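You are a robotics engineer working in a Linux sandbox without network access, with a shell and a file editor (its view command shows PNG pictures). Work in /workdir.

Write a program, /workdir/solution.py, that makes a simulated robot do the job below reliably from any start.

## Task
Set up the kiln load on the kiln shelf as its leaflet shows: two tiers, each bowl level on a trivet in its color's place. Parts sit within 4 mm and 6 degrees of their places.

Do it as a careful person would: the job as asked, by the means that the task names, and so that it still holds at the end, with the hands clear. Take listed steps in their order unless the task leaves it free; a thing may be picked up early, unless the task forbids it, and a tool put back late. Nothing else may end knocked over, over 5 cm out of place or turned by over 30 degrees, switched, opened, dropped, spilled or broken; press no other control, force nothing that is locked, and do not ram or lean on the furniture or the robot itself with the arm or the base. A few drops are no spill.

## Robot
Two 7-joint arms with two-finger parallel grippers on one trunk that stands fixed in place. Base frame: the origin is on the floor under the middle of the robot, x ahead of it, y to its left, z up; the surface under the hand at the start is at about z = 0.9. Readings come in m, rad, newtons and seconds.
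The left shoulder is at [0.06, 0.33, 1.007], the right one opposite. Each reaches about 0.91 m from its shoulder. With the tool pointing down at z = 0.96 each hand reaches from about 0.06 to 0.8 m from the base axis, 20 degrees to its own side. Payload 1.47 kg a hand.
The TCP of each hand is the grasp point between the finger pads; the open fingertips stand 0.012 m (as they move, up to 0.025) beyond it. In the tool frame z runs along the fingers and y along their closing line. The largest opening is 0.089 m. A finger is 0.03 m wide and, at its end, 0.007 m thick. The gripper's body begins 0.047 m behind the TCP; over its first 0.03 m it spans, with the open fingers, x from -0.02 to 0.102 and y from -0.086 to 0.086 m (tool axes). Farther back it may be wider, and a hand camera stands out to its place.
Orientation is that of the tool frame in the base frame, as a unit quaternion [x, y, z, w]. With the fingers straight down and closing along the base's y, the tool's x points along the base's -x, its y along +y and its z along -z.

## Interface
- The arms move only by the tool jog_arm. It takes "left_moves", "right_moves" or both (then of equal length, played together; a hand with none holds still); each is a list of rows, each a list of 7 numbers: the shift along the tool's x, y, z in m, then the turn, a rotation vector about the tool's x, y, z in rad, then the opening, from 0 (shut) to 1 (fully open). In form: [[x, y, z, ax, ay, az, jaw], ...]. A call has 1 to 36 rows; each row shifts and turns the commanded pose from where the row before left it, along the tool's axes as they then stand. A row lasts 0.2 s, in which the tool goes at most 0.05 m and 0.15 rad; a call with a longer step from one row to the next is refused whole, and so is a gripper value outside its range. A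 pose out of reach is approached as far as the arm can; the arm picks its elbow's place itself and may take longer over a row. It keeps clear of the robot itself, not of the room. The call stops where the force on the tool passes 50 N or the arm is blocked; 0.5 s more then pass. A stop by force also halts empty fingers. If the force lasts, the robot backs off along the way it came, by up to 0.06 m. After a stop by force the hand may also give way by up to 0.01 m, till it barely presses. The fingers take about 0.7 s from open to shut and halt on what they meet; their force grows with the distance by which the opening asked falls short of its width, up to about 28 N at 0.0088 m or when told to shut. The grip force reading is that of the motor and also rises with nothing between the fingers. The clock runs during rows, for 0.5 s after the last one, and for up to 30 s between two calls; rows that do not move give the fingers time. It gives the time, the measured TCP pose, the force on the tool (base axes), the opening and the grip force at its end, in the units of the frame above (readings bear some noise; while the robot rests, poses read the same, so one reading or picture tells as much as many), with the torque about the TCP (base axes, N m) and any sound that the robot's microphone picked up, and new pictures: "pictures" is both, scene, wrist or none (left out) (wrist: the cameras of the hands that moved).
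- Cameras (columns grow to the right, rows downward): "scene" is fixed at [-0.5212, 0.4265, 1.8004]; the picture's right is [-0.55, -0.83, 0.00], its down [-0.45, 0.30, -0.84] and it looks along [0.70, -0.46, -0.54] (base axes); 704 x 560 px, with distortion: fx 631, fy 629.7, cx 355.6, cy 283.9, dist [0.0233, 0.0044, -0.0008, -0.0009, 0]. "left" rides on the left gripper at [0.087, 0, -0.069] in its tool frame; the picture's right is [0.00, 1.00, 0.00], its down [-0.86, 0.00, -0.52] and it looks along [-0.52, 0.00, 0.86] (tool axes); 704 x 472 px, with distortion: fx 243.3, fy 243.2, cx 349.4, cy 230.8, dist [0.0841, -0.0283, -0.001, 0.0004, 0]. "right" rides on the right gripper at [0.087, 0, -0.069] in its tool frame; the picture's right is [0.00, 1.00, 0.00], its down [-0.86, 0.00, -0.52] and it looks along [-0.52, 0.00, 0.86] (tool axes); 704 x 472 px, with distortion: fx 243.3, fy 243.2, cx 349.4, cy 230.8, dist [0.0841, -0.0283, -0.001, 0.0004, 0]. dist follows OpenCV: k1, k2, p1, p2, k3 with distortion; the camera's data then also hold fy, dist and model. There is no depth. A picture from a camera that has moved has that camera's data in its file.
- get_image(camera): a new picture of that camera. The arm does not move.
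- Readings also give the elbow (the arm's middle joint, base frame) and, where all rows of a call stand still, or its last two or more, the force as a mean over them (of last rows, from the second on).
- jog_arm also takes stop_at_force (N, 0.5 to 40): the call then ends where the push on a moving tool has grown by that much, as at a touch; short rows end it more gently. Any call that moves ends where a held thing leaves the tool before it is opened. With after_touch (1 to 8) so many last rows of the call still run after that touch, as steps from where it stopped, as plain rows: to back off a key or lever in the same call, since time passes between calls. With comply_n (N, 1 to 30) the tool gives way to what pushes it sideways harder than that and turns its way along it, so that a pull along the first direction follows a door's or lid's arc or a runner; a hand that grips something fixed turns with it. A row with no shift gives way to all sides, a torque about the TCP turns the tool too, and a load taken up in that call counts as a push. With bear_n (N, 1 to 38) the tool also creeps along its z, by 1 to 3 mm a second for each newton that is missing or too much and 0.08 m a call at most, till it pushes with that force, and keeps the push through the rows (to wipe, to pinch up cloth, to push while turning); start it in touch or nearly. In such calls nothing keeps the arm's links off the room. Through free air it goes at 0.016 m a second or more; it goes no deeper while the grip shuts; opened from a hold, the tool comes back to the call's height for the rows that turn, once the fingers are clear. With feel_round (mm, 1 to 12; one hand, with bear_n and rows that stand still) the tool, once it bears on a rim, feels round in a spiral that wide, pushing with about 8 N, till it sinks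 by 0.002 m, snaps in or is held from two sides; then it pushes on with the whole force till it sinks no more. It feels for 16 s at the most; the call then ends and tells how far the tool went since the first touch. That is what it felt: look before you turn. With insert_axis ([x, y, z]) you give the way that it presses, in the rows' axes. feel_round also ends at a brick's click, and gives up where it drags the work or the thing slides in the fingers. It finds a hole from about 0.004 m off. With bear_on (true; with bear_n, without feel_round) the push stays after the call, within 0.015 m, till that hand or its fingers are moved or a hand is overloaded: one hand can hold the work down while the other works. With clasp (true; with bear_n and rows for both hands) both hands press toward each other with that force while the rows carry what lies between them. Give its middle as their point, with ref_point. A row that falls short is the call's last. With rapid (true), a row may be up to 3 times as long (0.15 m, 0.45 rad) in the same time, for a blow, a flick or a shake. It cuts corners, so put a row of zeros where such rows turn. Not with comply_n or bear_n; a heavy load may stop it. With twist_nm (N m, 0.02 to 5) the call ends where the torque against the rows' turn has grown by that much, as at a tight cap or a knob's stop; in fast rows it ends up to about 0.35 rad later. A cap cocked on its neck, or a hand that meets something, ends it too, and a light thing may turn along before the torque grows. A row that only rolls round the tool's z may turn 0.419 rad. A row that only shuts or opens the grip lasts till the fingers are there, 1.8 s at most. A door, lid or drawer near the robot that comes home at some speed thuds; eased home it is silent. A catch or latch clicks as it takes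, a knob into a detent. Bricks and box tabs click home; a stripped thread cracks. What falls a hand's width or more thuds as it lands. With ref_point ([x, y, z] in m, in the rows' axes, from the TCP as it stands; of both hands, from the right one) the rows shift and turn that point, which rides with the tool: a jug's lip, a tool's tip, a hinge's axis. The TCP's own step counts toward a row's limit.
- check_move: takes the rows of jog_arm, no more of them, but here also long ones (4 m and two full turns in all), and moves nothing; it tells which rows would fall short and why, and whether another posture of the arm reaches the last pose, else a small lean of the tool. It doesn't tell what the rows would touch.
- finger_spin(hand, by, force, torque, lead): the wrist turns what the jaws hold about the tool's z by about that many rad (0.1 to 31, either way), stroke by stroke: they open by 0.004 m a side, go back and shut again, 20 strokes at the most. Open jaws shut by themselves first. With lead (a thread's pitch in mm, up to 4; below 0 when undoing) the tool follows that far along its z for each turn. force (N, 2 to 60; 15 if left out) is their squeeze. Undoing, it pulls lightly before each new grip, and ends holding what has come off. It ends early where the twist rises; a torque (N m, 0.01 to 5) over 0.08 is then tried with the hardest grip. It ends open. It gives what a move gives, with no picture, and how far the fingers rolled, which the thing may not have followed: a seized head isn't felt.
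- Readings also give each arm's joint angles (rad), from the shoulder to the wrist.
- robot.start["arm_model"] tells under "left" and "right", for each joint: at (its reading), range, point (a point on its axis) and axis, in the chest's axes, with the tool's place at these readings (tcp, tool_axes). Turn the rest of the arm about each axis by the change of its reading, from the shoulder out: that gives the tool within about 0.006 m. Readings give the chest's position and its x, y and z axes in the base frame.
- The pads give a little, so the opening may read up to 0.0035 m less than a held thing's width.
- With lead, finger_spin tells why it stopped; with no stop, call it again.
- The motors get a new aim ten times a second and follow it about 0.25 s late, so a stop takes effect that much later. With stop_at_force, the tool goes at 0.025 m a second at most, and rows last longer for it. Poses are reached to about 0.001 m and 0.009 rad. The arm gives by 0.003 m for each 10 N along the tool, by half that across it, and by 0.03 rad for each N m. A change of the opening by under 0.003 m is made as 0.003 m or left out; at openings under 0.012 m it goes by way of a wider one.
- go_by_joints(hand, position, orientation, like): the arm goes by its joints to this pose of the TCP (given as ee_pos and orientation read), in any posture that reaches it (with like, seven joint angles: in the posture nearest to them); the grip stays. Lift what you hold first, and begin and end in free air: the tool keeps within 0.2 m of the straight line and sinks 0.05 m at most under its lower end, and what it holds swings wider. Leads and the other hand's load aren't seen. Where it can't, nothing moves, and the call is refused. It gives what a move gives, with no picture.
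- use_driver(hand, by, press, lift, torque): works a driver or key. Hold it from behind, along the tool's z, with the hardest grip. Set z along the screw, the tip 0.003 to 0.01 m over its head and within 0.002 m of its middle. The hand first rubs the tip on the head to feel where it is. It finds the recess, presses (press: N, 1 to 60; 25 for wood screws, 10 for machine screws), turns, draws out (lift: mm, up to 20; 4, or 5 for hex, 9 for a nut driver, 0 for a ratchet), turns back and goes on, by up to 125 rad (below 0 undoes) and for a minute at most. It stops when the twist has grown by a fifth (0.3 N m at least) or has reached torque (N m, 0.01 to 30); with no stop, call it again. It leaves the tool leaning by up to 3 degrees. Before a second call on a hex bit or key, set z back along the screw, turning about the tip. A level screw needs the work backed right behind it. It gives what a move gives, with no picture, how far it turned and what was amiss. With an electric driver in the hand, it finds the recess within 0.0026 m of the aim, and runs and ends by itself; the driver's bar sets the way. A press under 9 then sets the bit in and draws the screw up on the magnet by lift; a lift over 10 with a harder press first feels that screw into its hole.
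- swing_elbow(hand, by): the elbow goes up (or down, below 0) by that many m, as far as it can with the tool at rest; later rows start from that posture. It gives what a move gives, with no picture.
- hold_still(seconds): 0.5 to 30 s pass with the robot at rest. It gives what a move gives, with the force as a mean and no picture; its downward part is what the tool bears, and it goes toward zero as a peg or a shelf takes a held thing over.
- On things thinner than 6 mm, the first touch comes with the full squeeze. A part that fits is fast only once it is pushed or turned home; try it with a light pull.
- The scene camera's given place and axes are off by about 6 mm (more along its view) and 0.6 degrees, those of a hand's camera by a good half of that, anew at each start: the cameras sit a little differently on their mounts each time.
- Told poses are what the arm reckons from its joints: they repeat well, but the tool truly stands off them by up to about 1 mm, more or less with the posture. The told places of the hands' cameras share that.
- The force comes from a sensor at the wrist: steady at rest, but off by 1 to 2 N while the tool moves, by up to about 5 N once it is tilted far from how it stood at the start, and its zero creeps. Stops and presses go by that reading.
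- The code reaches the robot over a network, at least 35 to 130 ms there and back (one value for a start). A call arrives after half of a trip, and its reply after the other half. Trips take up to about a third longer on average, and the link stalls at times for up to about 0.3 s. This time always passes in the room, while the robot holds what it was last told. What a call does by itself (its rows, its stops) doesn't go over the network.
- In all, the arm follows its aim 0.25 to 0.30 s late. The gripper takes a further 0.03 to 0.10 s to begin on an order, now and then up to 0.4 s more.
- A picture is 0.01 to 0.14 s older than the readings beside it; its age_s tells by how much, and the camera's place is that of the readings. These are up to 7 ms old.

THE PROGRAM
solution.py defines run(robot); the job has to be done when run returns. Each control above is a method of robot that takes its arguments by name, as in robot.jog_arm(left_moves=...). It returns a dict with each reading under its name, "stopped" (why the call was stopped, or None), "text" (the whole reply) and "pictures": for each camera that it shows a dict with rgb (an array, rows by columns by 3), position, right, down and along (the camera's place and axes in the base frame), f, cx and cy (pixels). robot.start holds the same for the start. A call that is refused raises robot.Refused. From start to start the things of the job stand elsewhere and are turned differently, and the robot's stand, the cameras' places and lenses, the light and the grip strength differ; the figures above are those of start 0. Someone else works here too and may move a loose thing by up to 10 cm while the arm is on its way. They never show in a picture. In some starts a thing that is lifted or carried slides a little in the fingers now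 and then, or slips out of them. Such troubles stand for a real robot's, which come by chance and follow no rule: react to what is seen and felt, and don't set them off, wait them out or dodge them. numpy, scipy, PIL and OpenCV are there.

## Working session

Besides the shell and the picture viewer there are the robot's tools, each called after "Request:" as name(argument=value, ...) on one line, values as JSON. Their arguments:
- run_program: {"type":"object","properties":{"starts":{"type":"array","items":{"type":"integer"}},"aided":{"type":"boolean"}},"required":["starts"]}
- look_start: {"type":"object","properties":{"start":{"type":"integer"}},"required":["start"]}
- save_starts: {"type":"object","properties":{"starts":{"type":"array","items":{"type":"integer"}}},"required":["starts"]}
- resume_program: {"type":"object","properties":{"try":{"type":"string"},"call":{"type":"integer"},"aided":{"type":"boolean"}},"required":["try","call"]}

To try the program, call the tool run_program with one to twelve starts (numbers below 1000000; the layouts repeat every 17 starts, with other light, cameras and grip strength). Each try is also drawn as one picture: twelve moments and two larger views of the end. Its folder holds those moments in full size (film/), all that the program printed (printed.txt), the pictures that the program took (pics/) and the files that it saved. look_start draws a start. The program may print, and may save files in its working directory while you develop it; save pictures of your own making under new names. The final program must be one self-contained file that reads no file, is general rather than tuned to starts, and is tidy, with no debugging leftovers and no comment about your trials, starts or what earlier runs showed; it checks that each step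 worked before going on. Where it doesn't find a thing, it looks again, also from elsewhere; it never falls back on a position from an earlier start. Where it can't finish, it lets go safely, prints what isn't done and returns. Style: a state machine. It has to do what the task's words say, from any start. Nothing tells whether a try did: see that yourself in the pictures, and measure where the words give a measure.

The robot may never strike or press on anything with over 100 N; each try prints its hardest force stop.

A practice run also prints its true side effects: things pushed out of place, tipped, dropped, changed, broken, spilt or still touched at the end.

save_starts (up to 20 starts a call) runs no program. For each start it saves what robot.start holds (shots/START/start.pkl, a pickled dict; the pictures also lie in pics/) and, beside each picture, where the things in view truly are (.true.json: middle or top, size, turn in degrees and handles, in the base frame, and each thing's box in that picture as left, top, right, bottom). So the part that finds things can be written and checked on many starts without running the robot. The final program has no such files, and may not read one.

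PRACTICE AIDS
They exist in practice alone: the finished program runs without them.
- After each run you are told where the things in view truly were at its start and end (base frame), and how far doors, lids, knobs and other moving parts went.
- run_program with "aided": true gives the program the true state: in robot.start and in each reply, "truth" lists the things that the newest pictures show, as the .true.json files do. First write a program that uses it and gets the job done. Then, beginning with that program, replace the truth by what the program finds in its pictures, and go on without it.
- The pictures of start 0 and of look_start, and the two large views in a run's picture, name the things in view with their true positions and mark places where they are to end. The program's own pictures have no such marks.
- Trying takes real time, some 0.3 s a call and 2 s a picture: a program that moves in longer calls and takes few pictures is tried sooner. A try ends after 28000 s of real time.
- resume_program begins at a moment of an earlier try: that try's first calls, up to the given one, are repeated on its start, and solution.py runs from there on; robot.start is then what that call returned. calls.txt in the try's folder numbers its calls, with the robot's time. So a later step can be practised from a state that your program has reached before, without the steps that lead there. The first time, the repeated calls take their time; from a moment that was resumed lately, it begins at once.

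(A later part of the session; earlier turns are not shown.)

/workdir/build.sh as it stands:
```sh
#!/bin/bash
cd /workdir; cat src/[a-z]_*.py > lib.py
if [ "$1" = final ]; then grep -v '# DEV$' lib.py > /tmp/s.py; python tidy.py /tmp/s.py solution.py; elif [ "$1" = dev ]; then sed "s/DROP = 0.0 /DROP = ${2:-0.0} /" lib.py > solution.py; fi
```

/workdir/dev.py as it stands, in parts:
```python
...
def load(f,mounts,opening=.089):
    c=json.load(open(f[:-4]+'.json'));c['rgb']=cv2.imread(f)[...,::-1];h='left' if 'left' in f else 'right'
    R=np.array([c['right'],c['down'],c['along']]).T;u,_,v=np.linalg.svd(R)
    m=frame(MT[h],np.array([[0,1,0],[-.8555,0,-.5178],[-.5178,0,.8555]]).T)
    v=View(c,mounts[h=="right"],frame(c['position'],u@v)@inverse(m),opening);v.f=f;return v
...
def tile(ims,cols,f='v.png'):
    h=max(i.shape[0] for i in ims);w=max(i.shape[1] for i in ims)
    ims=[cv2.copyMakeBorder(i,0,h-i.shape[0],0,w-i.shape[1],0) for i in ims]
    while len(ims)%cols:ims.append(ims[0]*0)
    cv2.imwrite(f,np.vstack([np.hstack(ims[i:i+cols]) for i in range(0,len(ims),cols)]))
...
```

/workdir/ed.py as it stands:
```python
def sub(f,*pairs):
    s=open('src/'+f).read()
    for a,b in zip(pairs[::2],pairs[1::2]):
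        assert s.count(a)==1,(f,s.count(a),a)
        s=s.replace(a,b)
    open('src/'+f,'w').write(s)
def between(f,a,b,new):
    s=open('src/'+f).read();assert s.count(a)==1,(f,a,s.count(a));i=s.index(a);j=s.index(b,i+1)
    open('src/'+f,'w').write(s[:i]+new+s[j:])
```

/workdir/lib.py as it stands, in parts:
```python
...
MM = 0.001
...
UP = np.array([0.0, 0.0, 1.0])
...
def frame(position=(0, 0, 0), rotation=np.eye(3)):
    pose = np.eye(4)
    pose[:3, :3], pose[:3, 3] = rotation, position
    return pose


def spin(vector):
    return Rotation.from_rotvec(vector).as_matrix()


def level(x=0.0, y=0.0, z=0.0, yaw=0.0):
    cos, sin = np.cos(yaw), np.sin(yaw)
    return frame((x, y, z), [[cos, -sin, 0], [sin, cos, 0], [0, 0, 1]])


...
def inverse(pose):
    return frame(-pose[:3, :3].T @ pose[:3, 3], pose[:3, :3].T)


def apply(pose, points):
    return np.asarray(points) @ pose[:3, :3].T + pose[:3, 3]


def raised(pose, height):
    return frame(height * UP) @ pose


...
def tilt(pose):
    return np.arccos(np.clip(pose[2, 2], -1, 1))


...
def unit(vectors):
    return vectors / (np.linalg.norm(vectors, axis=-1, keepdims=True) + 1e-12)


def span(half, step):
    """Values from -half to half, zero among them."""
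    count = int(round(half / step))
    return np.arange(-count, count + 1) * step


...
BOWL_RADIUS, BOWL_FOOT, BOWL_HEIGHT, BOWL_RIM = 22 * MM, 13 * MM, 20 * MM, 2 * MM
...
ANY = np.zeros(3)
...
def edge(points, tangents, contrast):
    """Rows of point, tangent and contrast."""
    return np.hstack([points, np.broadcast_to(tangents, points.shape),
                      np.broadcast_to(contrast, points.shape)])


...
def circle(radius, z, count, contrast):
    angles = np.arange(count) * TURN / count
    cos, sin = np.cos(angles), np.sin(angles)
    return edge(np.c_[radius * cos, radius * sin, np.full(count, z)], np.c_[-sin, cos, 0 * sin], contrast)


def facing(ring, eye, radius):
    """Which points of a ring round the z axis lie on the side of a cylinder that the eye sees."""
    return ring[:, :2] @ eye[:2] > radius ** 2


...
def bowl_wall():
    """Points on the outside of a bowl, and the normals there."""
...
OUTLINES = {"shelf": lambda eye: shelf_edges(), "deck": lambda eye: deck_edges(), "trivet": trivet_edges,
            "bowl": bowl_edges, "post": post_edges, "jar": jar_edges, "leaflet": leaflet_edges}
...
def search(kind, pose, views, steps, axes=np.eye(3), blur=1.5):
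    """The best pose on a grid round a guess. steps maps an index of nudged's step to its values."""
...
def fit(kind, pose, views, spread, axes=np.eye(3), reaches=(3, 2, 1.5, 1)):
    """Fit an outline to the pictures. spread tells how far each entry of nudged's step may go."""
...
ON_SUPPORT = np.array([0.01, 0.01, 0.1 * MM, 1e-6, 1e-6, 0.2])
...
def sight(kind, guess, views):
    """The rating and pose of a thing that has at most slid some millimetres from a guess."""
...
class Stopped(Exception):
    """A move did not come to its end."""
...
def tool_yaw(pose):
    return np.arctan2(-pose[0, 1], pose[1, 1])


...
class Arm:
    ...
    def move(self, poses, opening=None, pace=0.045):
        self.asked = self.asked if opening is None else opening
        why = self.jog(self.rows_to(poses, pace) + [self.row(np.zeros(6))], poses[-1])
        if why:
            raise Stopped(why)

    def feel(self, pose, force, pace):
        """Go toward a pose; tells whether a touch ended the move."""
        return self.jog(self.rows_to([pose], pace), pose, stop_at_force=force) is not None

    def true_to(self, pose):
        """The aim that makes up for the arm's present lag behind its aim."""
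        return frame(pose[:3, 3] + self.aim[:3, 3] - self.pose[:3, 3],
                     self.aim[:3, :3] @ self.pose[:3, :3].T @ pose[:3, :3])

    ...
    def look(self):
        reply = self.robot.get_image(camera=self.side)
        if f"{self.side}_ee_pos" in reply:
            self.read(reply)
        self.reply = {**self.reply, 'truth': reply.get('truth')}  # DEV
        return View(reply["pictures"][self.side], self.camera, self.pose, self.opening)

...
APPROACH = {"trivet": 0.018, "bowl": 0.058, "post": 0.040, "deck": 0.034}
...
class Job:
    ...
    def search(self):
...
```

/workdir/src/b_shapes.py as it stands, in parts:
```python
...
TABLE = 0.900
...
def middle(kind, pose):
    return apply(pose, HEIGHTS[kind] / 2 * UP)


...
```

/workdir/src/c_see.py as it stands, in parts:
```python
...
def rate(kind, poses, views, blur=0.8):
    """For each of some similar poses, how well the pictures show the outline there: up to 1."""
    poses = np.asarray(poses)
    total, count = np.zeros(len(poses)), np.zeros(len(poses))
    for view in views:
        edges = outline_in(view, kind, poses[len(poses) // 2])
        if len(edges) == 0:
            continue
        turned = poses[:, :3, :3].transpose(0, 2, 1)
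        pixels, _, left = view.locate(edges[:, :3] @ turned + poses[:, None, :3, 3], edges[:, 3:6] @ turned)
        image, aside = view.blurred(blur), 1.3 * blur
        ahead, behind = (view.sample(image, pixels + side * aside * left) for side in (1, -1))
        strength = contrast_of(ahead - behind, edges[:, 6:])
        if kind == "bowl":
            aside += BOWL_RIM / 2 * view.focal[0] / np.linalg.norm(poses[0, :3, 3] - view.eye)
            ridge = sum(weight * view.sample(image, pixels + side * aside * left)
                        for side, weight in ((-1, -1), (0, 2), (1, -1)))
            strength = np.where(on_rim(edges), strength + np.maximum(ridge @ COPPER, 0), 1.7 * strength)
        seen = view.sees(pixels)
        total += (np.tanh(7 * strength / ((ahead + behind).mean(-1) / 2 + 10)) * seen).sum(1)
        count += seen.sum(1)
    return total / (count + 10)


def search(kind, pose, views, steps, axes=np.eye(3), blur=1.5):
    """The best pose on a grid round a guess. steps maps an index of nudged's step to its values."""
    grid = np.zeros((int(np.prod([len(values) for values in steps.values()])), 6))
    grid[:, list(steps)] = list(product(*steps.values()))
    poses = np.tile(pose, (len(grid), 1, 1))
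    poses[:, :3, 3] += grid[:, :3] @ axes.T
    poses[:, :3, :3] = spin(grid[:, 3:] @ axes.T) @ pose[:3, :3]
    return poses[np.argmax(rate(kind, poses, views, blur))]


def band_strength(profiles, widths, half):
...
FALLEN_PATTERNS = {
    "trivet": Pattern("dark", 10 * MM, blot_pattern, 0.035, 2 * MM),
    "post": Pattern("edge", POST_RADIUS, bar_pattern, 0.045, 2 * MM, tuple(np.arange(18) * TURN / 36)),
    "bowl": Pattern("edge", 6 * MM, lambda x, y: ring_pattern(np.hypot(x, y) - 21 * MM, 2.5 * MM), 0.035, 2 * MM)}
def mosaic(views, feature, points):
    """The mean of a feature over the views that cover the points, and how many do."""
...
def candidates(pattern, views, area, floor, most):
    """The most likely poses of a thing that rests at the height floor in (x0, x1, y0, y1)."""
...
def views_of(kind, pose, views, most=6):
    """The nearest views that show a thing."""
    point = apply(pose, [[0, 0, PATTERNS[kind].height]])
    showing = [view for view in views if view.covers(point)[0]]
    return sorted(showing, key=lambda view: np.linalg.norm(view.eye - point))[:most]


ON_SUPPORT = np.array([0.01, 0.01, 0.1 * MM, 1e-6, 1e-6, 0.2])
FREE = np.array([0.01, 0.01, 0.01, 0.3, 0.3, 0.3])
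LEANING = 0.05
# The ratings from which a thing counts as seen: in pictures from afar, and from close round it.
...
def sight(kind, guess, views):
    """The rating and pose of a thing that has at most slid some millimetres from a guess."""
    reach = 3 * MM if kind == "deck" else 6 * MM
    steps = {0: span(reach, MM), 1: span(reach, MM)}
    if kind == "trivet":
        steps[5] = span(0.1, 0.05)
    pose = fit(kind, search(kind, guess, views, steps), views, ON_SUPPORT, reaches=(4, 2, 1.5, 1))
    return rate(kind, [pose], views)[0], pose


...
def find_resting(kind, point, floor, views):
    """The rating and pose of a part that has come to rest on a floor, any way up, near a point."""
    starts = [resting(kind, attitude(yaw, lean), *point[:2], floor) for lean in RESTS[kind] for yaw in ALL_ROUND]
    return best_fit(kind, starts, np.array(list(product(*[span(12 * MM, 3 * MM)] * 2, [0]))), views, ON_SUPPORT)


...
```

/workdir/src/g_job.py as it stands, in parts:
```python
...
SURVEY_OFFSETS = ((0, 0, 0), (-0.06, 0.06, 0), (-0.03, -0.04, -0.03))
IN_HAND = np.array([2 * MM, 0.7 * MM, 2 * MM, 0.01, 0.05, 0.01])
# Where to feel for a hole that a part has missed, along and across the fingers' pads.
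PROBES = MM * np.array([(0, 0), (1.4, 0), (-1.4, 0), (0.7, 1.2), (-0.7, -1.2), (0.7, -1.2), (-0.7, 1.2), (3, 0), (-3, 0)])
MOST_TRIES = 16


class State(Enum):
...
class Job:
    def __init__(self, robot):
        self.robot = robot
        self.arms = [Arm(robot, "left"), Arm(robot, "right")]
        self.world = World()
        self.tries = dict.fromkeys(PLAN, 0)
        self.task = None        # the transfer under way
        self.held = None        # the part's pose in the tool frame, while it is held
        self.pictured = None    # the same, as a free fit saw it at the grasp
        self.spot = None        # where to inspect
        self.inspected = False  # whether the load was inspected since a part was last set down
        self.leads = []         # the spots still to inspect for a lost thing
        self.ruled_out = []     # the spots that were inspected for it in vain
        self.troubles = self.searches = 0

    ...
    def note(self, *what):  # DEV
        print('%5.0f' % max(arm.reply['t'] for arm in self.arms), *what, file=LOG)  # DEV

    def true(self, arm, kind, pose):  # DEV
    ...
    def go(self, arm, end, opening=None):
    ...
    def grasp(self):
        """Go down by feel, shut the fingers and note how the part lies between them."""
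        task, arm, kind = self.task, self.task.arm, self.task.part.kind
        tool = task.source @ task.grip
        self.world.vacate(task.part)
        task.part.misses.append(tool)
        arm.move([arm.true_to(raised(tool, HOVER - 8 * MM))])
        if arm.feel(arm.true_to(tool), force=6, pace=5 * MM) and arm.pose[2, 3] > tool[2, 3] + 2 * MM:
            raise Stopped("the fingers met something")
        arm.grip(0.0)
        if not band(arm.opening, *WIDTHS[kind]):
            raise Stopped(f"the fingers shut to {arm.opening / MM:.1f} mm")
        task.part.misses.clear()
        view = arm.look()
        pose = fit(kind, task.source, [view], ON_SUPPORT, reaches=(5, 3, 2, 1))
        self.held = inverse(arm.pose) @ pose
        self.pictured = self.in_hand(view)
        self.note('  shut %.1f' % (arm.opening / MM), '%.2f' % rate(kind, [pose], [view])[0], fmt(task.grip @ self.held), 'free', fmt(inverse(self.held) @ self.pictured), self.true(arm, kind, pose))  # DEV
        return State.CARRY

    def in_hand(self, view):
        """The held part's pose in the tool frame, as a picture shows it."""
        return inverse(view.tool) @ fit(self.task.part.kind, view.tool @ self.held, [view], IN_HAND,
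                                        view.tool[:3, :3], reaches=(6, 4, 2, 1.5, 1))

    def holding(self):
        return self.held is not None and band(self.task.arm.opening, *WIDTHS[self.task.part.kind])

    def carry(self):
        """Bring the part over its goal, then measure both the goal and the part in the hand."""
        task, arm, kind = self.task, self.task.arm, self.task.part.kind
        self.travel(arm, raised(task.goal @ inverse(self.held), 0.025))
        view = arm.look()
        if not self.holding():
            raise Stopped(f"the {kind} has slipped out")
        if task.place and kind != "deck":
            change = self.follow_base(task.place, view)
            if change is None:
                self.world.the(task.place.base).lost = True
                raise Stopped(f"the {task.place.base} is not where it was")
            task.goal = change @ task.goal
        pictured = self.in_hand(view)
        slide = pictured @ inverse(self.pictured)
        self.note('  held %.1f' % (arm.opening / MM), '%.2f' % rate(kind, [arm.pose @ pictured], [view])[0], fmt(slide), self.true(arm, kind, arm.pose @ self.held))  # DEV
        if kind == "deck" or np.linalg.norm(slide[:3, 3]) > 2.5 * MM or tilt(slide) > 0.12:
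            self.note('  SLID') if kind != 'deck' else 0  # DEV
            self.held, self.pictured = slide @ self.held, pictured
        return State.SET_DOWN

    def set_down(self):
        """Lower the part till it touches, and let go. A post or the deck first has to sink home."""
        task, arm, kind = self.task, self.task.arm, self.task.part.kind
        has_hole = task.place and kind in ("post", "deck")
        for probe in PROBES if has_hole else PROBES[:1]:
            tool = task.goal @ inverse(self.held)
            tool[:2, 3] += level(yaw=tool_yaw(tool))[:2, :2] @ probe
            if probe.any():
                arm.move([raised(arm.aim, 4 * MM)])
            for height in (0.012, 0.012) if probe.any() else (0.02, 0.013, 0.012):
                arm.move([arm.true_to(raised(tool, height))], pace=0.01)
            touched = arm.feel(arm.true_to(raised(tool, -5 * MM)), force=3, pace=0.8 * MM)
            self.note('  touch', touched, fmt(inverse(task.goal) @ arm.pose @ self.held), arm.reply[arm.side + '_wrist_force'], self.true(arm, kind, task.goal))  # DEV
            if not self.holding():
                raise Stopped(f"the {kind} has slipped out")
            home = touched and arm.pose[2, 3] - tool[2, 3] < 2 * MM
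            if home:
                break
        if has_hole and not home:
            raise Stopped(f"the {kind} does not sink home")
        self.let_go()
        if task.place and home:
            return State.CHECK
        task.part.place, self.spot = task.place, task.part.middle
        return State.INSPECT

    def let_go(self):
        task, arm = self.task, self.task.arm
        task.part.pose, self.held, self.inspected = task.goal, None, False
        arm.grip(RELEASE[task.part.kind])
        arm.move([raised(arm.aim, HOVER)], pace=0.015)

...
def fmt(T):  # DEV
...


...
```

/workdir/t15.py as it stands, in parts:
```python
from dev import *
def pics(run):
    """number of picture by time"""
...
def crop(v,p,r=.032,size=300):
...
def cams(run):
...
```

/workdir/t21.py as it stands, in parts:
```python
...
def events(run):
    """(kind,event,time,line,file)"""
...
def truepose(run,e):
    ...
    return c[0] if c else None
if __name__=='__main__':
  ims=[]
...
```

View /workdir/v.png

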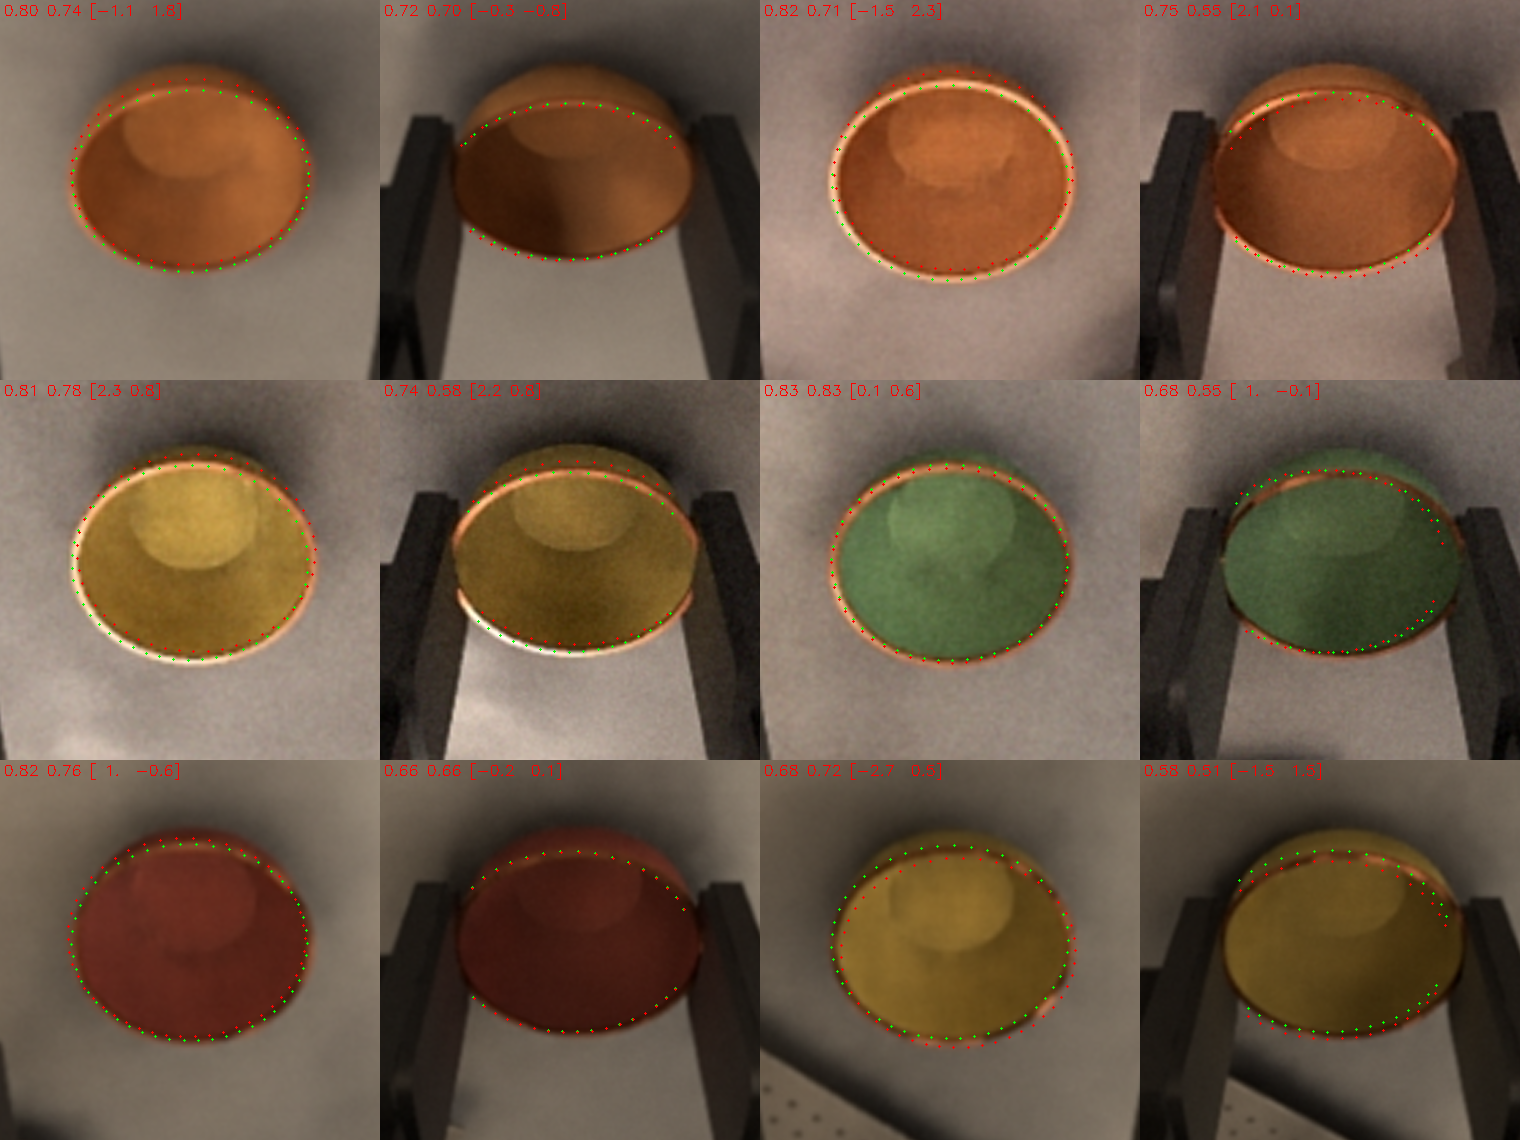

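```bash
cd /workdir && cat > mkds.py <<'E'
from t21 import *
D=[]
for d in sorted(glob.glob('runs/01[1-5]_*')):
    run=os.path.basename(d)
    if not os.path.exists(d+'/log.txt'):continue
    try:C=cams(run);E=events(run)
    except Exception as x:print(run,x);continue
    for i,e in enumerate(E):
        T=truepose(run,e)
        if e['ev']=='hover' and T is not None and not e['aside'] and i+1<len(E) and E[i+1]['ev']=='shut':
            held=E[i+2] if i+2<len(E) and E[i+2]['ev']=='held' else None
            D.append(dict(run=run,kind=e['kind'],T=T,hover=e,shut=E[i+1],held=held,C=C))
pickle.dump(D,open('ds.pkl','wb'))
import collections;print(collections.Counter((d['kind'],d['held'] is not None) for d in D),collections.Counter(d['run'] for d in D))
E
python mkds.py; tail -3 runs/012_start0/log.txt; grep -m3 "hover" runs/012_start0/log.txt
```

```text
Counter({('trivet', True): 39, ('bowl', True): 37, ('post', True): 32, ('deck', True): 8, ('bowl', False): 2, ('post', False): 1, ('trivet', False): 1}) Counter({'013_start13': 17, '015_start10': 16, '015_start15': 16, '015_start2': 16, '013_start10': 15, '013_start2': 15, '015_start13': 15, '013_start15': 10})tail: cannot open 'runs/012_start0/log.txt' for reading: No such file or directory
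grep: runs/012_start0/log.txt: No such file or directory
```

```bash
cd /workdir && cat > t22.py <<'E'
from t21 import *
import lib
D=[d for d in pickle.load(open('ds.pkl','rb')) if d['kind']=='bowl']
for d in D:
    d['vh']=load(d['hover']['f'],d['C'],.058);d['vs']=load(d['shut']['f'],d['C'],d['shut']['op'])
def stats(name,fn):
    rng=np.random.default_rng(0);out=[]
    for key in ('vh','vs'):
        E=[]
        for d in D:
            v=d[key];g=level(*(d['T'][:3,3]+np.r_[rng.normal(0,1*MM,2),0]))
            p=fn(g,v,key);e=(p-d['T'])[:3,3]/MM;y=tool_yaw(v.tool);E.append(level(yaw=-y)[:2,:2]@e[:2])
        E=np.array(E);out.append('%s mean %s sd %s max %s'%(key,E.mean(0).round(2),E.std(0).round(2),np.abs(E).max(0).round(1)))
    print('%-22s'%name,' | '.join(out))
cur=lambda g,v,key: sight('bowl',g,[v])[1] if key=='vh' else fit('bowl',g,[v],ON_SUPPORT,reaches=(5,3,2,1))
def silhouette(eye):
    points, normals = bowl_wall()
    rays = unit(eye - points)
    grazing = np.abs((rays * normals).sum(1)) < 0.035
    contour = edge(points[grazing], unit(np.cross(normals, rays)[grazing]), ANY)
    contour=contour[contour[:,2]<BOWL_HEIGHT-MM]
    rim = circle(BOWL_RADIUS+DR, BOWL_HEIGHT - 0.3 * MM, 48, ANY)
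    return contour,rim[~facing(rim,eye,BOWL_RADIUS)]
if __name__=='__main__':
  stats('current',cur)
  stats('search .8',lambda g,v,key: search('bowl',g,[v],{0:span(4*MM,.4*MM),1:span(4*MM,.4*MM)},blur=.8))
  stats('search 1.5',lambda g,v,key: search('bowl',g,[v],{0:span(4*MM,.4*MM),1:span(4*MM,.4*MM)},blur=1.5))
  old=lib.OUTLINES['bowl']
  for DR in (0,.4*MM):
    lib.OUTLINES['bowl']=lambda eye:np.vstack(silhouette(eye));stats('sil',cur)
    lib.OUTLINES['bowl']=lambda eye:np.vstack([old(eye),*silhouette(eye)]);stats('sil+band',cur)
    lib.OUTLINES['bowl']=lambda eye:np.vstack([old(eye),silhouette(eye)[1]]);stats('far+band',cur)
E
python t22.py
```

```text
current                vh mean [0.14 0.32] sd [1.03 0.63] max [2.8 1.7] | vs mean [-0.34  0.35] sd [1.46 1.23] max [3.4 3.7]
search .8              vh mean [0.13 0.38] sd [0.59 0.51] max [1.2 1.3] | vs mean [0.35 1.3 ] sd [0.67 0.94] max [1.7 3.5]
search 1.5             vh mean [0.21 0.28] sd [0.64 0.61] max [1.6 1.3] | vs mean [0.35 1.44] sd [0.78 1.3 ] max [2.4 4.5]
sil                    vh mean [1.24 0.39] sd [1.25 0.73] max [3.4 1.5] | vs mean [0.44 0.95] sd [1.33 0.91] max [5.2 2.9]
sil+band               vh mean [0.44 0.4 ] sd [0.99 0.66] max [2.8 2.1] | vs mean [0.06 0.53] sd [0.96 0.85] max [2.8 2.1]
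far+band               vh mean [-0.6   0.34] sd [1.1  0.71] max [2.7 2.1] | vs mean [-0.66  0.62] sd [1.15 1.03] max [3.3 2.8]
sil                    vh mean [1.05 0.38] sd [1.28 0.67] max [3.5 1.6] | vs mean [0.39 0.9 ] sd [1.42 0.97] max [5.3 3.1]
sil+band               vh mean [-0.03  0.53] sd [1.23 0.76] max [2.4 2.3] | vs mean [-0.03  0.45] sd [1.01 0.93] max [2.8 2.5]
far+band               vh mean [-1.08  0.39] sd [1.04 0.64] max [2.7 1.8] | vs mean [-0.94  0.71] sd [1.04 1.07] max [3.3 3. ]
```

```bash
cd /workdir && cat > t23.py <<'E'
from t22 import *
import t22
S=lambda g,v,b=.8,r=4,s=.5: search('bowl',g,[v],{0:span(r*MM,s*MM),1:span(r*MM,s*MM)},blur=b)
stats('s.8 .5',lambda g,v,k:S(g,v))
stats('s.8 6mm',lambda g,v,k:S(g,v,r=6))
stats('s1.5 6 + s.8',lambda g,v,k:S(S(g,v,1.5,6,1),v,.8,1.5,.3))
stats('s.6',lambda g,v,k:S(g,v,.6))
stats('s1.0',lambda g,v,k:S(g,v,1.0))
stats('s.8+fit1',lambda g,v,k:fit('bowl',S(g,v),[v],ON_SUPPORT,reaches=(1,1)))
stats('s.8+fit1.5',lambda g,v,k:fit('bowl',S(g,v),[v],ON_SUPPORT,reaches=(1.5,1)))
for kind,op in (('trivet',.018),('post',.04),('deck',.034)):
    t22.D[:]=[d for d in pickle.load(open('ds.pkl','rb')) if d['kind']==kind]
    for d in t22.D:
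        d['vh']=load(d['hover']['f'],d['C'],op);d['vs']=load(d['shut']['f'],d['C'],d['shut']['op'])
    def keep(g,v):
        d=[d for d in t22.D if v in (d['vh'],d['vs'])][0];return frame(g[:3,3],d['T'][:3,:3])
    stats(kind+' cur',lambda g,v,key: sight(kind,keep(g,v),[v])[1] if key=='vh' else fit(kind,keep(g,v),[v],ON_SUPPORT,reaches=(5,3,2,1)))
    stats(kind+' s.8',lambda g,v,key: search(kind,keep(g,v),[v],{0:span(4*MM,.4*MM),1:span(4*MM,.4*MM)},blur=.8))
    stats(kind+' s.8+fit',lambda g,v,key: fit(kind,search(kind,keep(g,v),[v],{0:span(4*MM,.5*MM),1:span(4*MM,.5*MM)},blur=.8),[v],ON_SUPPORT,reaches=(1.5,1)))
E
python t23.py
```

```text
s.8 .5                 vh mean [0.1 0.4] sd [0.6  0.54] max [1.4 1.3] | vs mean [0.3  1.34] sd [0.66 1.07] max [1.9 3.5]
s.8 6mm                vh mean [0.12 0.39] sd [0.61 0.54] max [1.4 1.3] | vs mean [0.32 1.31] sd [0.68 1.07] max [1.9 3.5]
s1.5 6 + s.8           vh mean [0.11 0.39] sd [0.63 0.51] max [1.4 1.3] | vs mean [0.31 1.34] sd [0.69 0.99] max [1.6 3.5]
s.6                    vh mean [0.09 0.39] sd [0.65 0.51] max [1.6 1.3] | vs mean [0.27 1.19] sd [0.66 0.97] max [1.9 3. ]
s1.0                   vh mean [0.16 0.38] sd [0.61 0.53] max [1.4 1.3] | vs mean [0.27 1.39] sd [0.67 1.09] max [1.9 3.5]
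s.8+fit1               vh mean [0.33 0.29] sd [0.54 0.45] max [1.2 1.1] | vs mean [0.33 1.18] sd [0.85 1.35] max [2.4 4.4]
s.8+fit1.5             vh mean [0.34 0.3 ] sd [0.56 0.46] max [1.2 1.1] | vs mean [0.15 1.28] sd [0.97 1.39] max [2.5 4.4]
trivet cur             vh mean [0.72 0.11] sd [0.92 0.9 ] max [4.2 3.1] | vs mean [0.76 0.68] sd [0.74 1.01] max [3.9 3.7]
trivet s.8             vh mean [0.76 0.15] sd [0.81 1.01] max [4.3 4.1] | vs mean [0.86 0.66] sd [0.82 1.  ] max [4.1 3.7]
trivet s.8+fit         vh mean [0.68 0.1 ] sd [0.82 0.95] max [4.2 3.7] | vs mean [0.86 0.72] sd [0.83 1.09] max [4.7 3.7]
post cur               vh mean [-0.14  0.09] sd [0.71 0.58] max [1.3 1.4] | vs mean [-0.09  0.48] sd [0.87 0.8 ] max [2.  2.1]
post s.8               vh mean [0.08 0.06] sd [0.84 0.57] max [1.7 1.3] | vs mean [-0.03  0.41] sd [1.05 0.89] max [2.3 2. ]
post s.8+fit           vh mean [-0.12  0.09] sd [0.71 0.58] max [1.3 1.4] | vs mean [-0.17  0.47] sd [0.93 0.84] max [2.  2.1]
deck cur               vh mean [-0.02  0.33] sd [0.43 0.47] max [0.8 0.9] | vs mean [0.13 0.81] sd [0.36 0.39] max [0.8 1.4]
deck s.8               vh mean [-0.    0.31] sd [0.42 0.5 ] max [0.8 0.9] | vs mean [0.14 0.87] sd [0.31 0.43] max [0.7 1.6]
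deck s.8+fit           vh mean [-0.02  0.33] sd [0.43 0.47] max [0.8 0.9] | vs mean [0.13 0.81] sd [0.36 0.39] max [0.8 1.4]
```

```bash
cd /workdir && cat > t24.py <<'E'
from t21 import *
D=[d for d in pickle.load(open('ds.pkl','rb')) if d['held']]
def tv(l):
    m=re.search(r'T<(\S+) (\S+) (\S+)\|\S+ t(\d+)',l);return np.array([float(x) for x in m.groups()]) if m else None
def slid(kind,pose,view,pen=.3,blur=.8,amax=.16):
    pinch=apply(view.tool,(0,0,0.016))
    grid=np.array(list(product(span(amax,.02),np.arange(-3,20.1,.5)*MM)))
    poses=np.array([frame(pinch-drop*UP,spin(a*view.tool[:3,1]))@frame(-pinch)@pose for a,drop in grid])
    r=rate(kind,poses,[view],blur);i=np.argmax(r-pen*np.abs(grid[:,0])-2*np.abs(grid[:,1]))
    return grid[i],r[i],r[np.argmin(np.abs(grid).sum(1))]
for kind in ('post','bowl','trivet','deck'):
  print(kind);R=[]
  for d in D:
    if d['kind']!=kind:continue
    vh=load(d['hover']['f'],d['C'],APPROACH[kind]);vs=load(d['shut']['f'],d['C'],d['shut']['op']);vc=load(d['held']['f'],d['C'],d['held']['op'])
    if kind=='bowl':
        p=fit(kind,search(kind,d['T'],[vh],{0:span(3*MM,.5*MM),1:span(3*MM,.5*MM)},blur=.8),[vh],ON_SUPPORT,reaches=(1.5,1))
    else:p=fit(kind,d['T'],[vs],ON_SUPPORT,reaches=(5,3,2,1))
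    held=inverse(vs.tool)@p
    if kind=='bowl':held[1,3]=0
    a,ra,_=slid(kind,vs.tool@held,vs);b,rb,r0=slid(kind,vc.tool@held,vc)
    t0,t1=tv(d['shut']['line']),tv(d['held']['line'])
    tr=None if t0 is None or t1 is None else (round(t0[2]-t1[2],1),t1[3])
    R.append((a[0],a[1]/MM,b[0],b[1]/MM))
    if abs(b[0])>.03 or abs(b[1])>1.2*MM or abs(a[0])>.03 or abs(a[1])>1.2*MM or tr and (abs(tr[0])>1.2 or tr[1]>1) or rb<.55:print('  ',d['run'],'%4.0f'%d['held']['t'],'base %.0f %.1f %.2f'%(np.degrees(a[0]),a[1]/MM,ra),' now %.0f %.1f %.2f (%.2f)'%(np.degrees(b[0]),b[1]/MM,rb,r0),'true',tr)
  print(len(R),np.median(R,0),np.median(np.abs(R-np.median(R,0)),0))
E
python t24.py | sed 's/np.float64//g'
```

```text
post
   013_start10  405 base 0 0.0 0.67  now -1 6.5 0.59 (0.17) true ((6.5), (0.0))
   013_start13  414 base 2 0.0 0.59  now -1 2.5 0.58 (0.33) true ((2.4), (1.0))
   013_start15  378 base 2 0.0 0.70  now -1 0.0 0.68 (0.67) true ((-0.2), (1.0))
   015_start10  568 base -1 0.0 0.67  now -2 0.0 0.65 (0.61) true ((-0.2), (0.0))
   015_start15  611 base -2 -0.5 0.67  now -1 0.0 0.60 (0.58) true ((-0.7), (0.0))
   015_start2  367 base -1 0.0 0.63  now -1 11.5 0.65 (-0.00) true ((11.7), (1.0))
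   015_start2  740 base -1 0.0 0.59  now -1 0.0 0.68 (0.65) true ((0.5), (180.0))
   015_start2  763 base -1 0.0 0.59  now 0 4.5 0.67 (0.16) true ((4.3), (0.0))
32 [-0.01  0.   -0.02  0.  ] [0.01 0.   0.   0.  ]
bowl
   013_start10  208 base 0 1.5 0.75  now 0 0.0 0.76 (0.76) true ((0.5), (0.0))
   013_start10  233 base 0 0.0 0.74  now 0 -1.5 0.69 (0.66) true ((1.3), (5.0))
   013_start10 1037 base 1 -3.0 0.73  now 1 -2.5 0.73 (0.57) true ((0.6), (0.0))
   013_start13  259 base 0 0.0 0.75  now 0 -0.5 0.75 (0.74) true ((0.9), (3.0))
   013_start13  286 base 0 1.5 0.76  now 0 -1.0 0.75 (0.74) true ((1.2), (4.0))
   013_start13  787 base 0 0.5 0.76  now 0 -1.5 0.69 (0.64) true ((0.0), (1.0))
   013_start15  279 base 0 1.0 0.74  now 0 1.5 0.76 (0.74) true ((0.6), (0.0))
   013_start2  203 base 0 0.0 0.76  now -3 0.5 0.75 (0.71) true ((-0.1), (0.0))
   013_start2  997 base -1 -0.5 0.73  now -3 0.5 0.73 (0.61) true ((-0.6), (0.0))
   015_start10  236 base 0 0.0 0.76  now 0 -1.0 0.76 (0.75) true ((1.0), (2.0))
   015_start10  278 base 0 -0.5 0.74  now -2 1.5 0.74 (0.67) true ((-0.5), (0.0))
   015_start13  215 base 0 0.0 0.75  now -3 0.5 0.74 (0.62) true ((-0.2), (0.0))
   015_start13  283 base 0 1.5 0.76  now 0 1.5 0.76 (0.75) true ((0.3), (1.0))
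   015_start13  600 base 0 -1.0 0.74  now -8 0.5 0.74 (0.60) true ((-0.3), (0.0))
   015_start15  253 base -1 0.5 0.74  now -1 1.5 0.74 (0.63) true ((0.4), (0.0))
   015_start2  214 base 0 1.0 0.76  now -2 1.0 0.74 (0.70) true ((0.3), (0.0))
   015_start2  254 base 0 1.0 0.75  now -2 0.5 0.73 (0.71) true ((-0.0), (0.0))
   015_start2  293 base 0 0.5 0.75  now 0 0.0 0.75 (0.75) true ((1.0), (4.0))
   015_start2  321 base 0 0.0 0.75  now 0 -1.0 0.73 (0.67) true ((0.0), (4.0))
   015_start2  949 base 0 0.0 0.72  now -3 1.0 0.73 (0.66) true ((-0.7), (0.0))
37 [0.  0.  0.  0.5] [0.  0.5 0.  0.5]
trivet
   013_start10  139 base 0 -0.5 0.87  now 0 -1.5 0.87 (0.78) true ((0.0), (0.0))
   013_start13  575 base 3 1.0 0.70  now 2 -0.5 0.73 (0.65) true ((0.5), (0.0))
   013_start13 1504 base 0 8.5 0.25  now -7 9.0 0.31 (0.08) true None
   013_start15  254 base 0 0.0 0.64  now 2 -1.5 0.59 (0.48) true ((0.3), (0.0))
   013_start2   88 base 0 0.0 0.85  now -1 0.5 0.86 (0.81) true ((3.4), (4.0))
   013_start2  114 base 3 1.5 0.77  now 0 0.0 0.85 (0.85) true ((2.3), (2.0))
   013_start2  151 base 2 0.5 0.72  now 0 -1.5 0.82 (0.67) true ((0.5), (0.0))
   013_start2  178 base 0 0.0 0.70  now 0 -1.5 0.85 (0.76) true ((0.4), (0.0))
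   015_start10  129 base 0 0.0 0.86  now -1 0.5 0.85 (0.77) true ((3.8), (5.0))
   015_start10  168 base 0 -1.0 0.87  now 0 -2.0 0.86 (0.77) true ((-0.1), (0.0))
   015_start13   97 base 2 1.0 0.64  now 1 -0.5 0.81 (0.75) true ((0.2), (1.0))
   015_start13  509 base 1 0.5 0.69  now 0 0.5 0.73 (0.72) true ((2.3), (3.0))
   015_start15  167 base 0 0.0 0.82  now -3 0.5 0.85 (0.71) true ((4.7), (5.0))
   015_start15  709 base 2 0.5 0.74  now 0 -0.5 0.86 (0.85) true ((0.1), (0.0))
   015_start2  100 base 0 0.0 0.86  now 0 -1.5 0.85 (0.79) true ((-0.2), (0.0))
   015_start2  125 base 5 2.0 0.78  now -2 0.5 0.86 (0.75) true ((4.1), (4.0))
   015_start2  188 base 0 0.0 0.71  now 0 -1.5 0.86 (0.74) true ((-0.5), (0.0))
   015_start2  845 base 0 0.0 0.76  now 0 0.0 0.53 (0.53) true ((0.0), (0.0))
39 [ 0.  0.  0. -1.] [0.  0.  0.  0.5]
deck
   013_start10  924 base 0 0.0 0.80  now 0 4.5 0.84 (0.02) true ((4.8), (0.0))
   013_start13  539 base 0 0.0 0.83  now -1 8.0 0.29 (-0.00) true ((7.9), (0.0))
8 [0. 0. 0. 0.] [0. 0. 0. 0.]
```

```bash
cd /workdir && cat > e1.py <<'E'
from ed import *
sub('c_see.py','''    pose = fit(kind, search(kind, guess, views, steps), views, ON_SUPPORT, reaches=(4, 2, 1.5, 1))
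    return rate(kind, [pose], views)[0], pose
''','''    pose = search(kind, guess, views, steps)
    pose = search(kind, pose, views, dict.fromkeys((0, 1), span(1.5 * MM, 0.5 * MM)), blur=0.8)
    pose = fit(kind, pose, views, ON_SUPPORT, reaches=(1.5, 1) if kind == "bowl" else (3, 2, 1.5, 1))
    return rate(kind, [pose], views)[0], pose


def sight_held(kind, guess, view):
    """The pose of a held part, which may have slid down between the fingers."""
    pose = search(kind, guess, [view], {2: np.arange(-40, 1) * 0.5 * MM}, blur=0.8)
    if rate(kind, [pose], [view])[0] < rate(kind, [guess], [view])[0] + 0.1:
        pose = guess
    return fit(kind, pose, [view], IN_HAND, reaches=(5, 3, 2, 1.5, 1)) if kind == "deck" else pose
''','''FREE = np.array([0.01, 0.01, 0.01, 0.3, 0.3, 0.3])
''','''IN_HAND = np.array([MM, MM, 2 * MM, 0.03, 0.03, 0.02])
FREE = np.array([0.01, 0.01, 0.01, 0.3, 0.3, 0.3])
''')
sub('g_job.py','''IN_HAND = np.array([2 * MM, 0.7 * MM, 2 * MM, 0.01, 0.05, 0.01])
''','','''        self.pictured = None    # the same, as a free fit saw it at the grasp
''','')
between('g_job.py','''        view = arm.look()
        pose = fit(kind, task.source, [view], ON_SUPPORT''','    def holding','''        if kind == "bowl":
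            # The fingers hide its sides, but they have also centred it.
            self.held = inverse(arm.pose) @ task.source
            self.held[1, 3] = inverse(task.grip)[1, 3]
            view = arm.look()  # DEV
        else:
            view = arm.look()  # DEV
            self.held = inverse(arm.pose) @ fit(kind, task.source, [view], ON_SUPPORT, reaches=(5, 3, 2, 1))
        self.note('  shut %.1f' % (arm.opening / MM), '%.2f' % rate(kind, [arm.pose @ self.held], [view])[0], fmt(task.grip @ self.held), self.true(arm, kind, arm.pose @ self.held))  # DEV
        return State.CARRY

    def note_slide(self, view):
        """Make sure that the part is still in the hand, and note where."""
        kind = self.task.part.kind
        if not self.holding():
            raise Stopped(f"the {kind} has slipped out")
        before = view.tool @ self.held  # DEV
        self.held = inverse(view.tool) @ sight_held(kind, view.tool @ self.held, view)
        self.note('  held %.1f' % (self.task.arm.opening / MM), '%.2f' % rate(kind, [view.tool @ self.held], [view])[0], fmt(inverse(before) @ view.tool @ self.held), self.true(self.task.arm, kind, view.tool @ self.held))  # DEV

''')
sub('g_job.py','''            view = arm.look()  # DEV
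            self.held = inverse(arm.pose) @ fit(kind, task.source, [view]''','''            view = arm.look()
            self.held = inverse(arm.pose) @ fit(kind, task.source, [view]''')
sub('g_job.py','''        view = arm.look()
        if not self.holding():
            raise Stopped(f"the {kind} has slipped out")
        if task.place and kind''','''        view = arm.look()
        self.note_slide(view)
        if task.place and kind''')
between('g_job.py','''        pictured = self.in_hand(view)
        slide''','    def let_go','''        return State.SET_DOWN

    def lower(self, probe):
        """Lower the part, a little beside its goal, till it touches; tells how high over the goal it is then."""
        task, arm = self.task, self.task.arm
        tool = task.goal @ inverse(self.held)
        tool[:2, 3] += level(yaw=tool_yaw(tool))[:2, :2] @ probe
        if probe.any():
            arm.move([raised(arm.aim, 4 * MM)])
        for height in (0.012, 0.012) if probe.any() else (0.02, 0.013, 0.012):
            arm.move([arm.true_to(raised(tool, height))], pace=0.01)
        touched = arm.feel(arm.true_to(raised(tool, -10 * MM)), force=3, pace=0.8 * MM)
        self.note('  touch', touched, fmt(inverse(task.goal) @ arm.pose @ self.held), arm.reply[arm.side + '_wrist_force'], self.true(arm, task.part.kind, task.goal))  # DEV
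        if arm.pose[2, 3] > tool[2, 3] + SEATED or not self.holding():
            self.note_slide(arm.look())
        return (arm.pose @ self.held)[2, 3] - task.goal[2, 3]

    def set_down(self):
        """Lower the part by touch and let go. A post or the deck first has to sink home."""
        task, kind = self.task, self.task.part.kind
        if task.place and kind in ("post", "deck"):
            if not any(abs(self.lower(probe)) < SEATED for probe in PROBES):
                raise Stopped(f"the {kind} does not sink home")
            as_planned = True
        else:
            as_planned = -SEATED < self.lower(PROBES[0]) < 3 * SEATED
        self.let_go()
        if task.place and as_planned:
            return State.CHECK
        task.part.place, self.spot = task.place, task.part.middle
        return State.INSPECT

''')
sub('g_job.py','MOST_TRIES = 16\n','SEATED = 2 * MM\nMOST_TRIES = 16\n')
E
python e1.py && ./build.sh && grep -n "hyp\|found\|review" runs/015_start2/log.txt | awk -F: '$1>150 && $1<260' | cut -c1-130 | head -60; python - <<'E'
from t15 import *
P=pics('015_start2');C=cams('015_start2')
vs=[load(f,C) for t,f in P if 420<t<436]
tile([crop(v,np.array([.394,-.317,.911]),.07,420)[0] for v in vs],4)
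E
```

```text
151:     hyp post 0.81 [ 0.594 -0.126  0.938] tilt 0 False
152:     hyp post 0.64 [ 0.551 -0.159  0.92 ] tilt 67 True
154:     hyp post 0.87 [0.431 0.048 0.927] tilt 0 False
155:     hyp post 0.80 [ 0.66  -0.074  0.927] tilt 0 False
156:     hyp post 0.58 [ 0.592 -0.127  0.941] tilt 0 False
157:     hyp post 0.80 [ 0.593 -0.126  0.938] tilt 0 False
158:     hyp post 0.65 [ 0.401 -0.38   0.911] tilt 90 True
159:     hyp post 0.53 [ 0.415 -0.452  0.911] tilt 90 True
160:     hyp post 0.73 [ 0.393 -0.317  0.911] tilt 90 True
163:     hyp post 0.70 [ 0.393 -0.316  0.911] tilt 90 True
165:   found post  0.70 [ 0.393 -0.316  0.911] tilt 90 from [ 0.379 -0.315  0.927]
176:   review post  0.77 [-0.0 0.6 -0.0|-0.0 0.0 0.0]  
178:   review bowl blue 0.92 [-0.2 0.1 -0.0|0.0 0.0 -0.0] off [-0.9 -1.9 -0.0|-0.0 0.0 119.9] 
206:   review shelf  0.76 [-0.7 0.0 -0.1|0.0 0.0 -0.1]  
208:   review post  0.81 [0.1 0.1 -0.0|0.0 -0.0 0.0] off [-0.1 0.8 -0.0|-0.0 -0.0 -120.0] 
210:   review post  0.80 [0.3 0.1 -0.0|-0.0 0.0 -0.0] off [0.3 0.8 -0.1|0.0 0.0 -165.0] 
212:   review post  0.79 [0.6 -0.1 -0.0|0.0 0.0 0.0] off [0.8 -0.8 -0.0|0.0 0.0 -15.0] 
214:   review post  0.81 [0.0 0.0 -0.0|0.0 -0.0 0.0] off [0.5 -0.6 -0.0|0.0 -0.0 -45.0] 
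216:   review bowl blue 0.93 [0.1 -0.4 0.0|0.0 0.0 -0.0] off [-0.6 -1.6 -0.0|-0.0 0.0 119.9] 
218:   review bowl red 0.92 [0.2 0.1 -0.0|-0.0 -0.0 -0.0] off [0.1 2.7 -0.0|-0.0 -0.0 -0.1] 
220:   review bowl yellow 0.88 [-0.0 -0.1 0.0|-0.0 0.0 -0.0] off [0.8 0.1 0.0|-0.0 0.0 -0.0] 
222:   review bowl green 0.93 [-0.0 0.1 0.0|0.0 -0.0 0.0] off [-0.0 0.6 0.0|-0.0 -0.0 -120.0] 
247:   review deck  0.59 [0.0 -0.4 -0.1|0.0 0.0 0.1] off [-0.0 -0.8 -0.3|0.0 -0.0 -0.1] 
249:   review trivet  0.91 [-0.1 0.6 0.1|0.0 -0.0 2.0] off [-0.4 -0.3 0.1|0.0 0.0 121.1] 
251:   review trivet  0.78 [-0.3 -0.0 0.1|0.0 0.0 0.2] off [0.9 -0.9 0.1|-0.0 0.0 120.2] 
```

View /workdir/v.png

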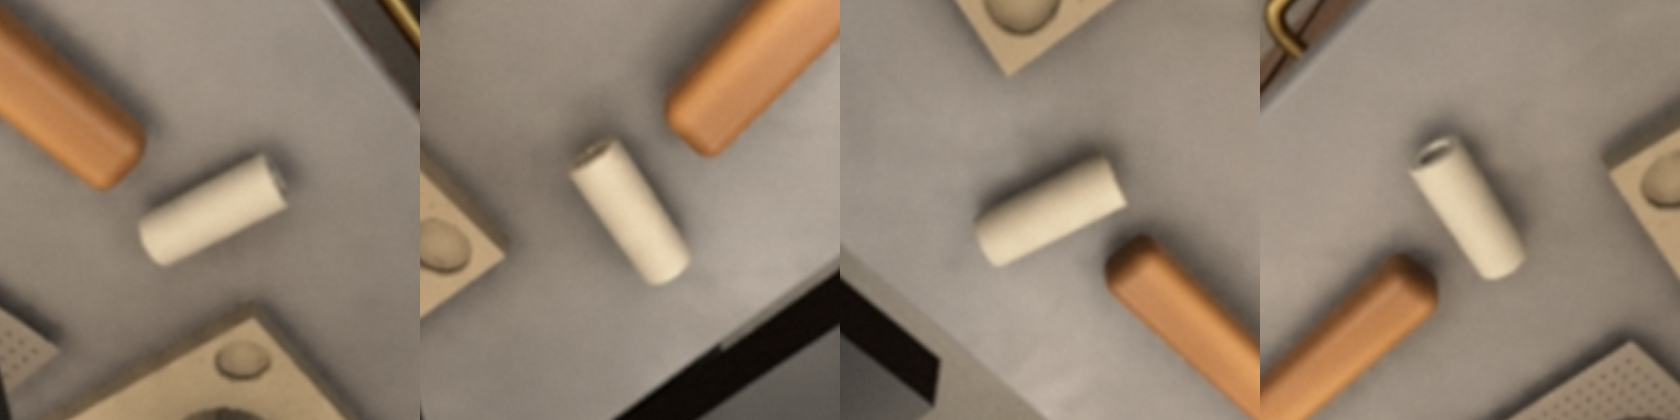

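```bash
cd /workdir && sed -n 135,166p runs/015_start2/log.txt | cut -c1-140; python - <<'E'
from t15 import *
P=pics('015_start2');C=cams('015_start2')
vs=[load(f,C) for t,f in P if 420<t<436]
area=(.18,.58,-.515,-.115)
for g in candidates(FALLEN_PATTERNS['post'],vs,area,TABLE,12):
    sv=views_of('post',g,vs,most=4)
    r,p=find_resting('post',g[:3,3],TABLE,sv) if sv else (0,g)
    print(g[:3,3],len(sv),round(r,2),middle('post',p),np.degrees(tilt(p)))
pt=FALLEN_PATTERNS['post']
xs,ys=np.arange(.18,.58,.001),np.arange(-.515,-.115,.001)
im,c=mosaic(vs,'edge',np.stack(np.broadcast_arrays(xs[:,None],ys,TABLE+.011),-1))
cv2.imwrite('v.png',cv2.resize(np.uint8(im*255),None,fx=2,fy=2))
E
```

```text
     hyp post 0.82 [ 0.593 -0.125  0.938] tilt 0 False
     hyp post 0.68 [ 0.393 -0.317  0.911] tilt 90 True
     hyp post 0.64 [ 0.399 -0.38   0.911] tilt 90 True
     hyp post 0.52 [0.736 0.096 0.919] tilt 83 False
     hyp post 0.52 [ 0.74  -0.069  0.938] tilt 54 True
     hyp post 0.52 [ 0.74  -0.068  0.937] tilt 62 True
  546 INSPECT [ 0.399 -0.38   0.911] right 4
  546   truth [('post', [0.394, -0.317, 0.911], 90)]
     hyp post 0.61 [ 0.393 -0.316  0.911] tilt 90 True
  564 INSPECT [ 0.74  -0.068  0.937] right 4
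  564   truth [('post', [0.394, -0.317, 0.911], 90)]
     free post [0.8 0.8] [-0.1 0.4 -0.3|0.4 -0.0 -0.0]
   review post  0.80 [-0.1 0.1 -0.0|0.0 -0.0 -0.0]  
     hyp post 0.80 [ 0.66  -0.075  0.927] tilt 0 False
     hyp post 0.54 [0.758 0.053 0.928] tilt 0 False
     hyp post 0.54 [ 0.594 -0.126  0.941] tilt 0 False
     hyp post 0.81 [ 0.594 -0.126  0.938] tilt 0 False
     hyp post 0.64 [ 0.551 -0.159  0.92 ] tilt 67 True
  657 SEARCH
     hyp post 0.87 [0.431 0.048 0.927] tilt 0 False
     hyp post 0.80 [ 0.66  -0.074  0.927] tilt 0 False
     hyp post 0.58 [ 0.592 -0.127  0.941] tilt 0 False
     hyp post 0.80 [ 0.593 -0.126  0.938] tilt 0 False
     hyp post 0.65 [ 0.401 -0.38   0.911] tilt 90 True
     hyp post 0.53 [ 0.415 -0.452  0.911] tilt 90 True
     hyp post 0.73 [ 0.393 -0.317  0.911] tilt 90 True
  678 INSPECT [ 0.415 -0.452  0.911] right 4
  678   truth [('post', [0.394, -0.317, 0.911], 90)]
     hyp post 0.70 [ 0.393 -0.316  0.911] tilt 90 True
     free post [0.65 0.66] [-3.4 0.6 -0.6|0.3 4.3 0.1]
   found post  0.70 [ 0.393 -0.316  0.911] tilt 90 from [ 0.379 -0.315  0.927]
   check: right hand would fall short: row 22 (row 22: joint 4 at its end (1 is at the shoulder); short by 0.017 m and 0.0 rad; another post
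[ 0.393 -0.316  0.9  ] 4 0.57 [ 0.3931 -0.3166  0.911 ] 89.99999999936979
[ 0.517 -0.32   0.9  ] 3 0.52 [ 0.5171 -0.3202  0.911 ] 90.00000000175972
[ 0.557 -0.296  0.9  ] 2 0.29 [ 0.5591 -0.2855  0.911 ] 90.00000000177083
[ 0.519 -0.292  0.9  ] 3 0.36 [ 0.5123 -0.3055  0.911 ] 89.99999999859176
[ 0.311 -0.134  0.9  ] 2 0.46 [ 0.3065 -0.1296  0.911 ] 89.99999999964281
[ 0.303 -0.322  0.9  ] 4 0.41 [ 0.304  -0.3276  0.911 ] 90.00000000153419
[ 0.307 -0.16   0.9  ] 3 0.45 [ 0.3098 -0.1622  0.911 ] 89.99999999856749
[ 0.553 -0.434  0.9  ] 3 0.32 [ 0.5539 -0.4326  0.911 ] 89.99999999940073
[ 0.303 -0.272  0.9  ] 4 0.48 [ 0.3059 -0.2719  0.911 ] 90.00000000429985
[ 0.303 -0.194  0.9  ] 4 0.43 [ 0.3042 -0.1948  0.911 ] 89.99999999976593
[ 0.303 -0.29   0.9  ] 4 0.47 [ 0.3054 -0.2725  0.911 ] 90.00000000030464
[ 0.391 -0.34   0.9  ] 4 0.4 [ 0.3895 -0.3271  0.911 ] 89.99999999915636
```

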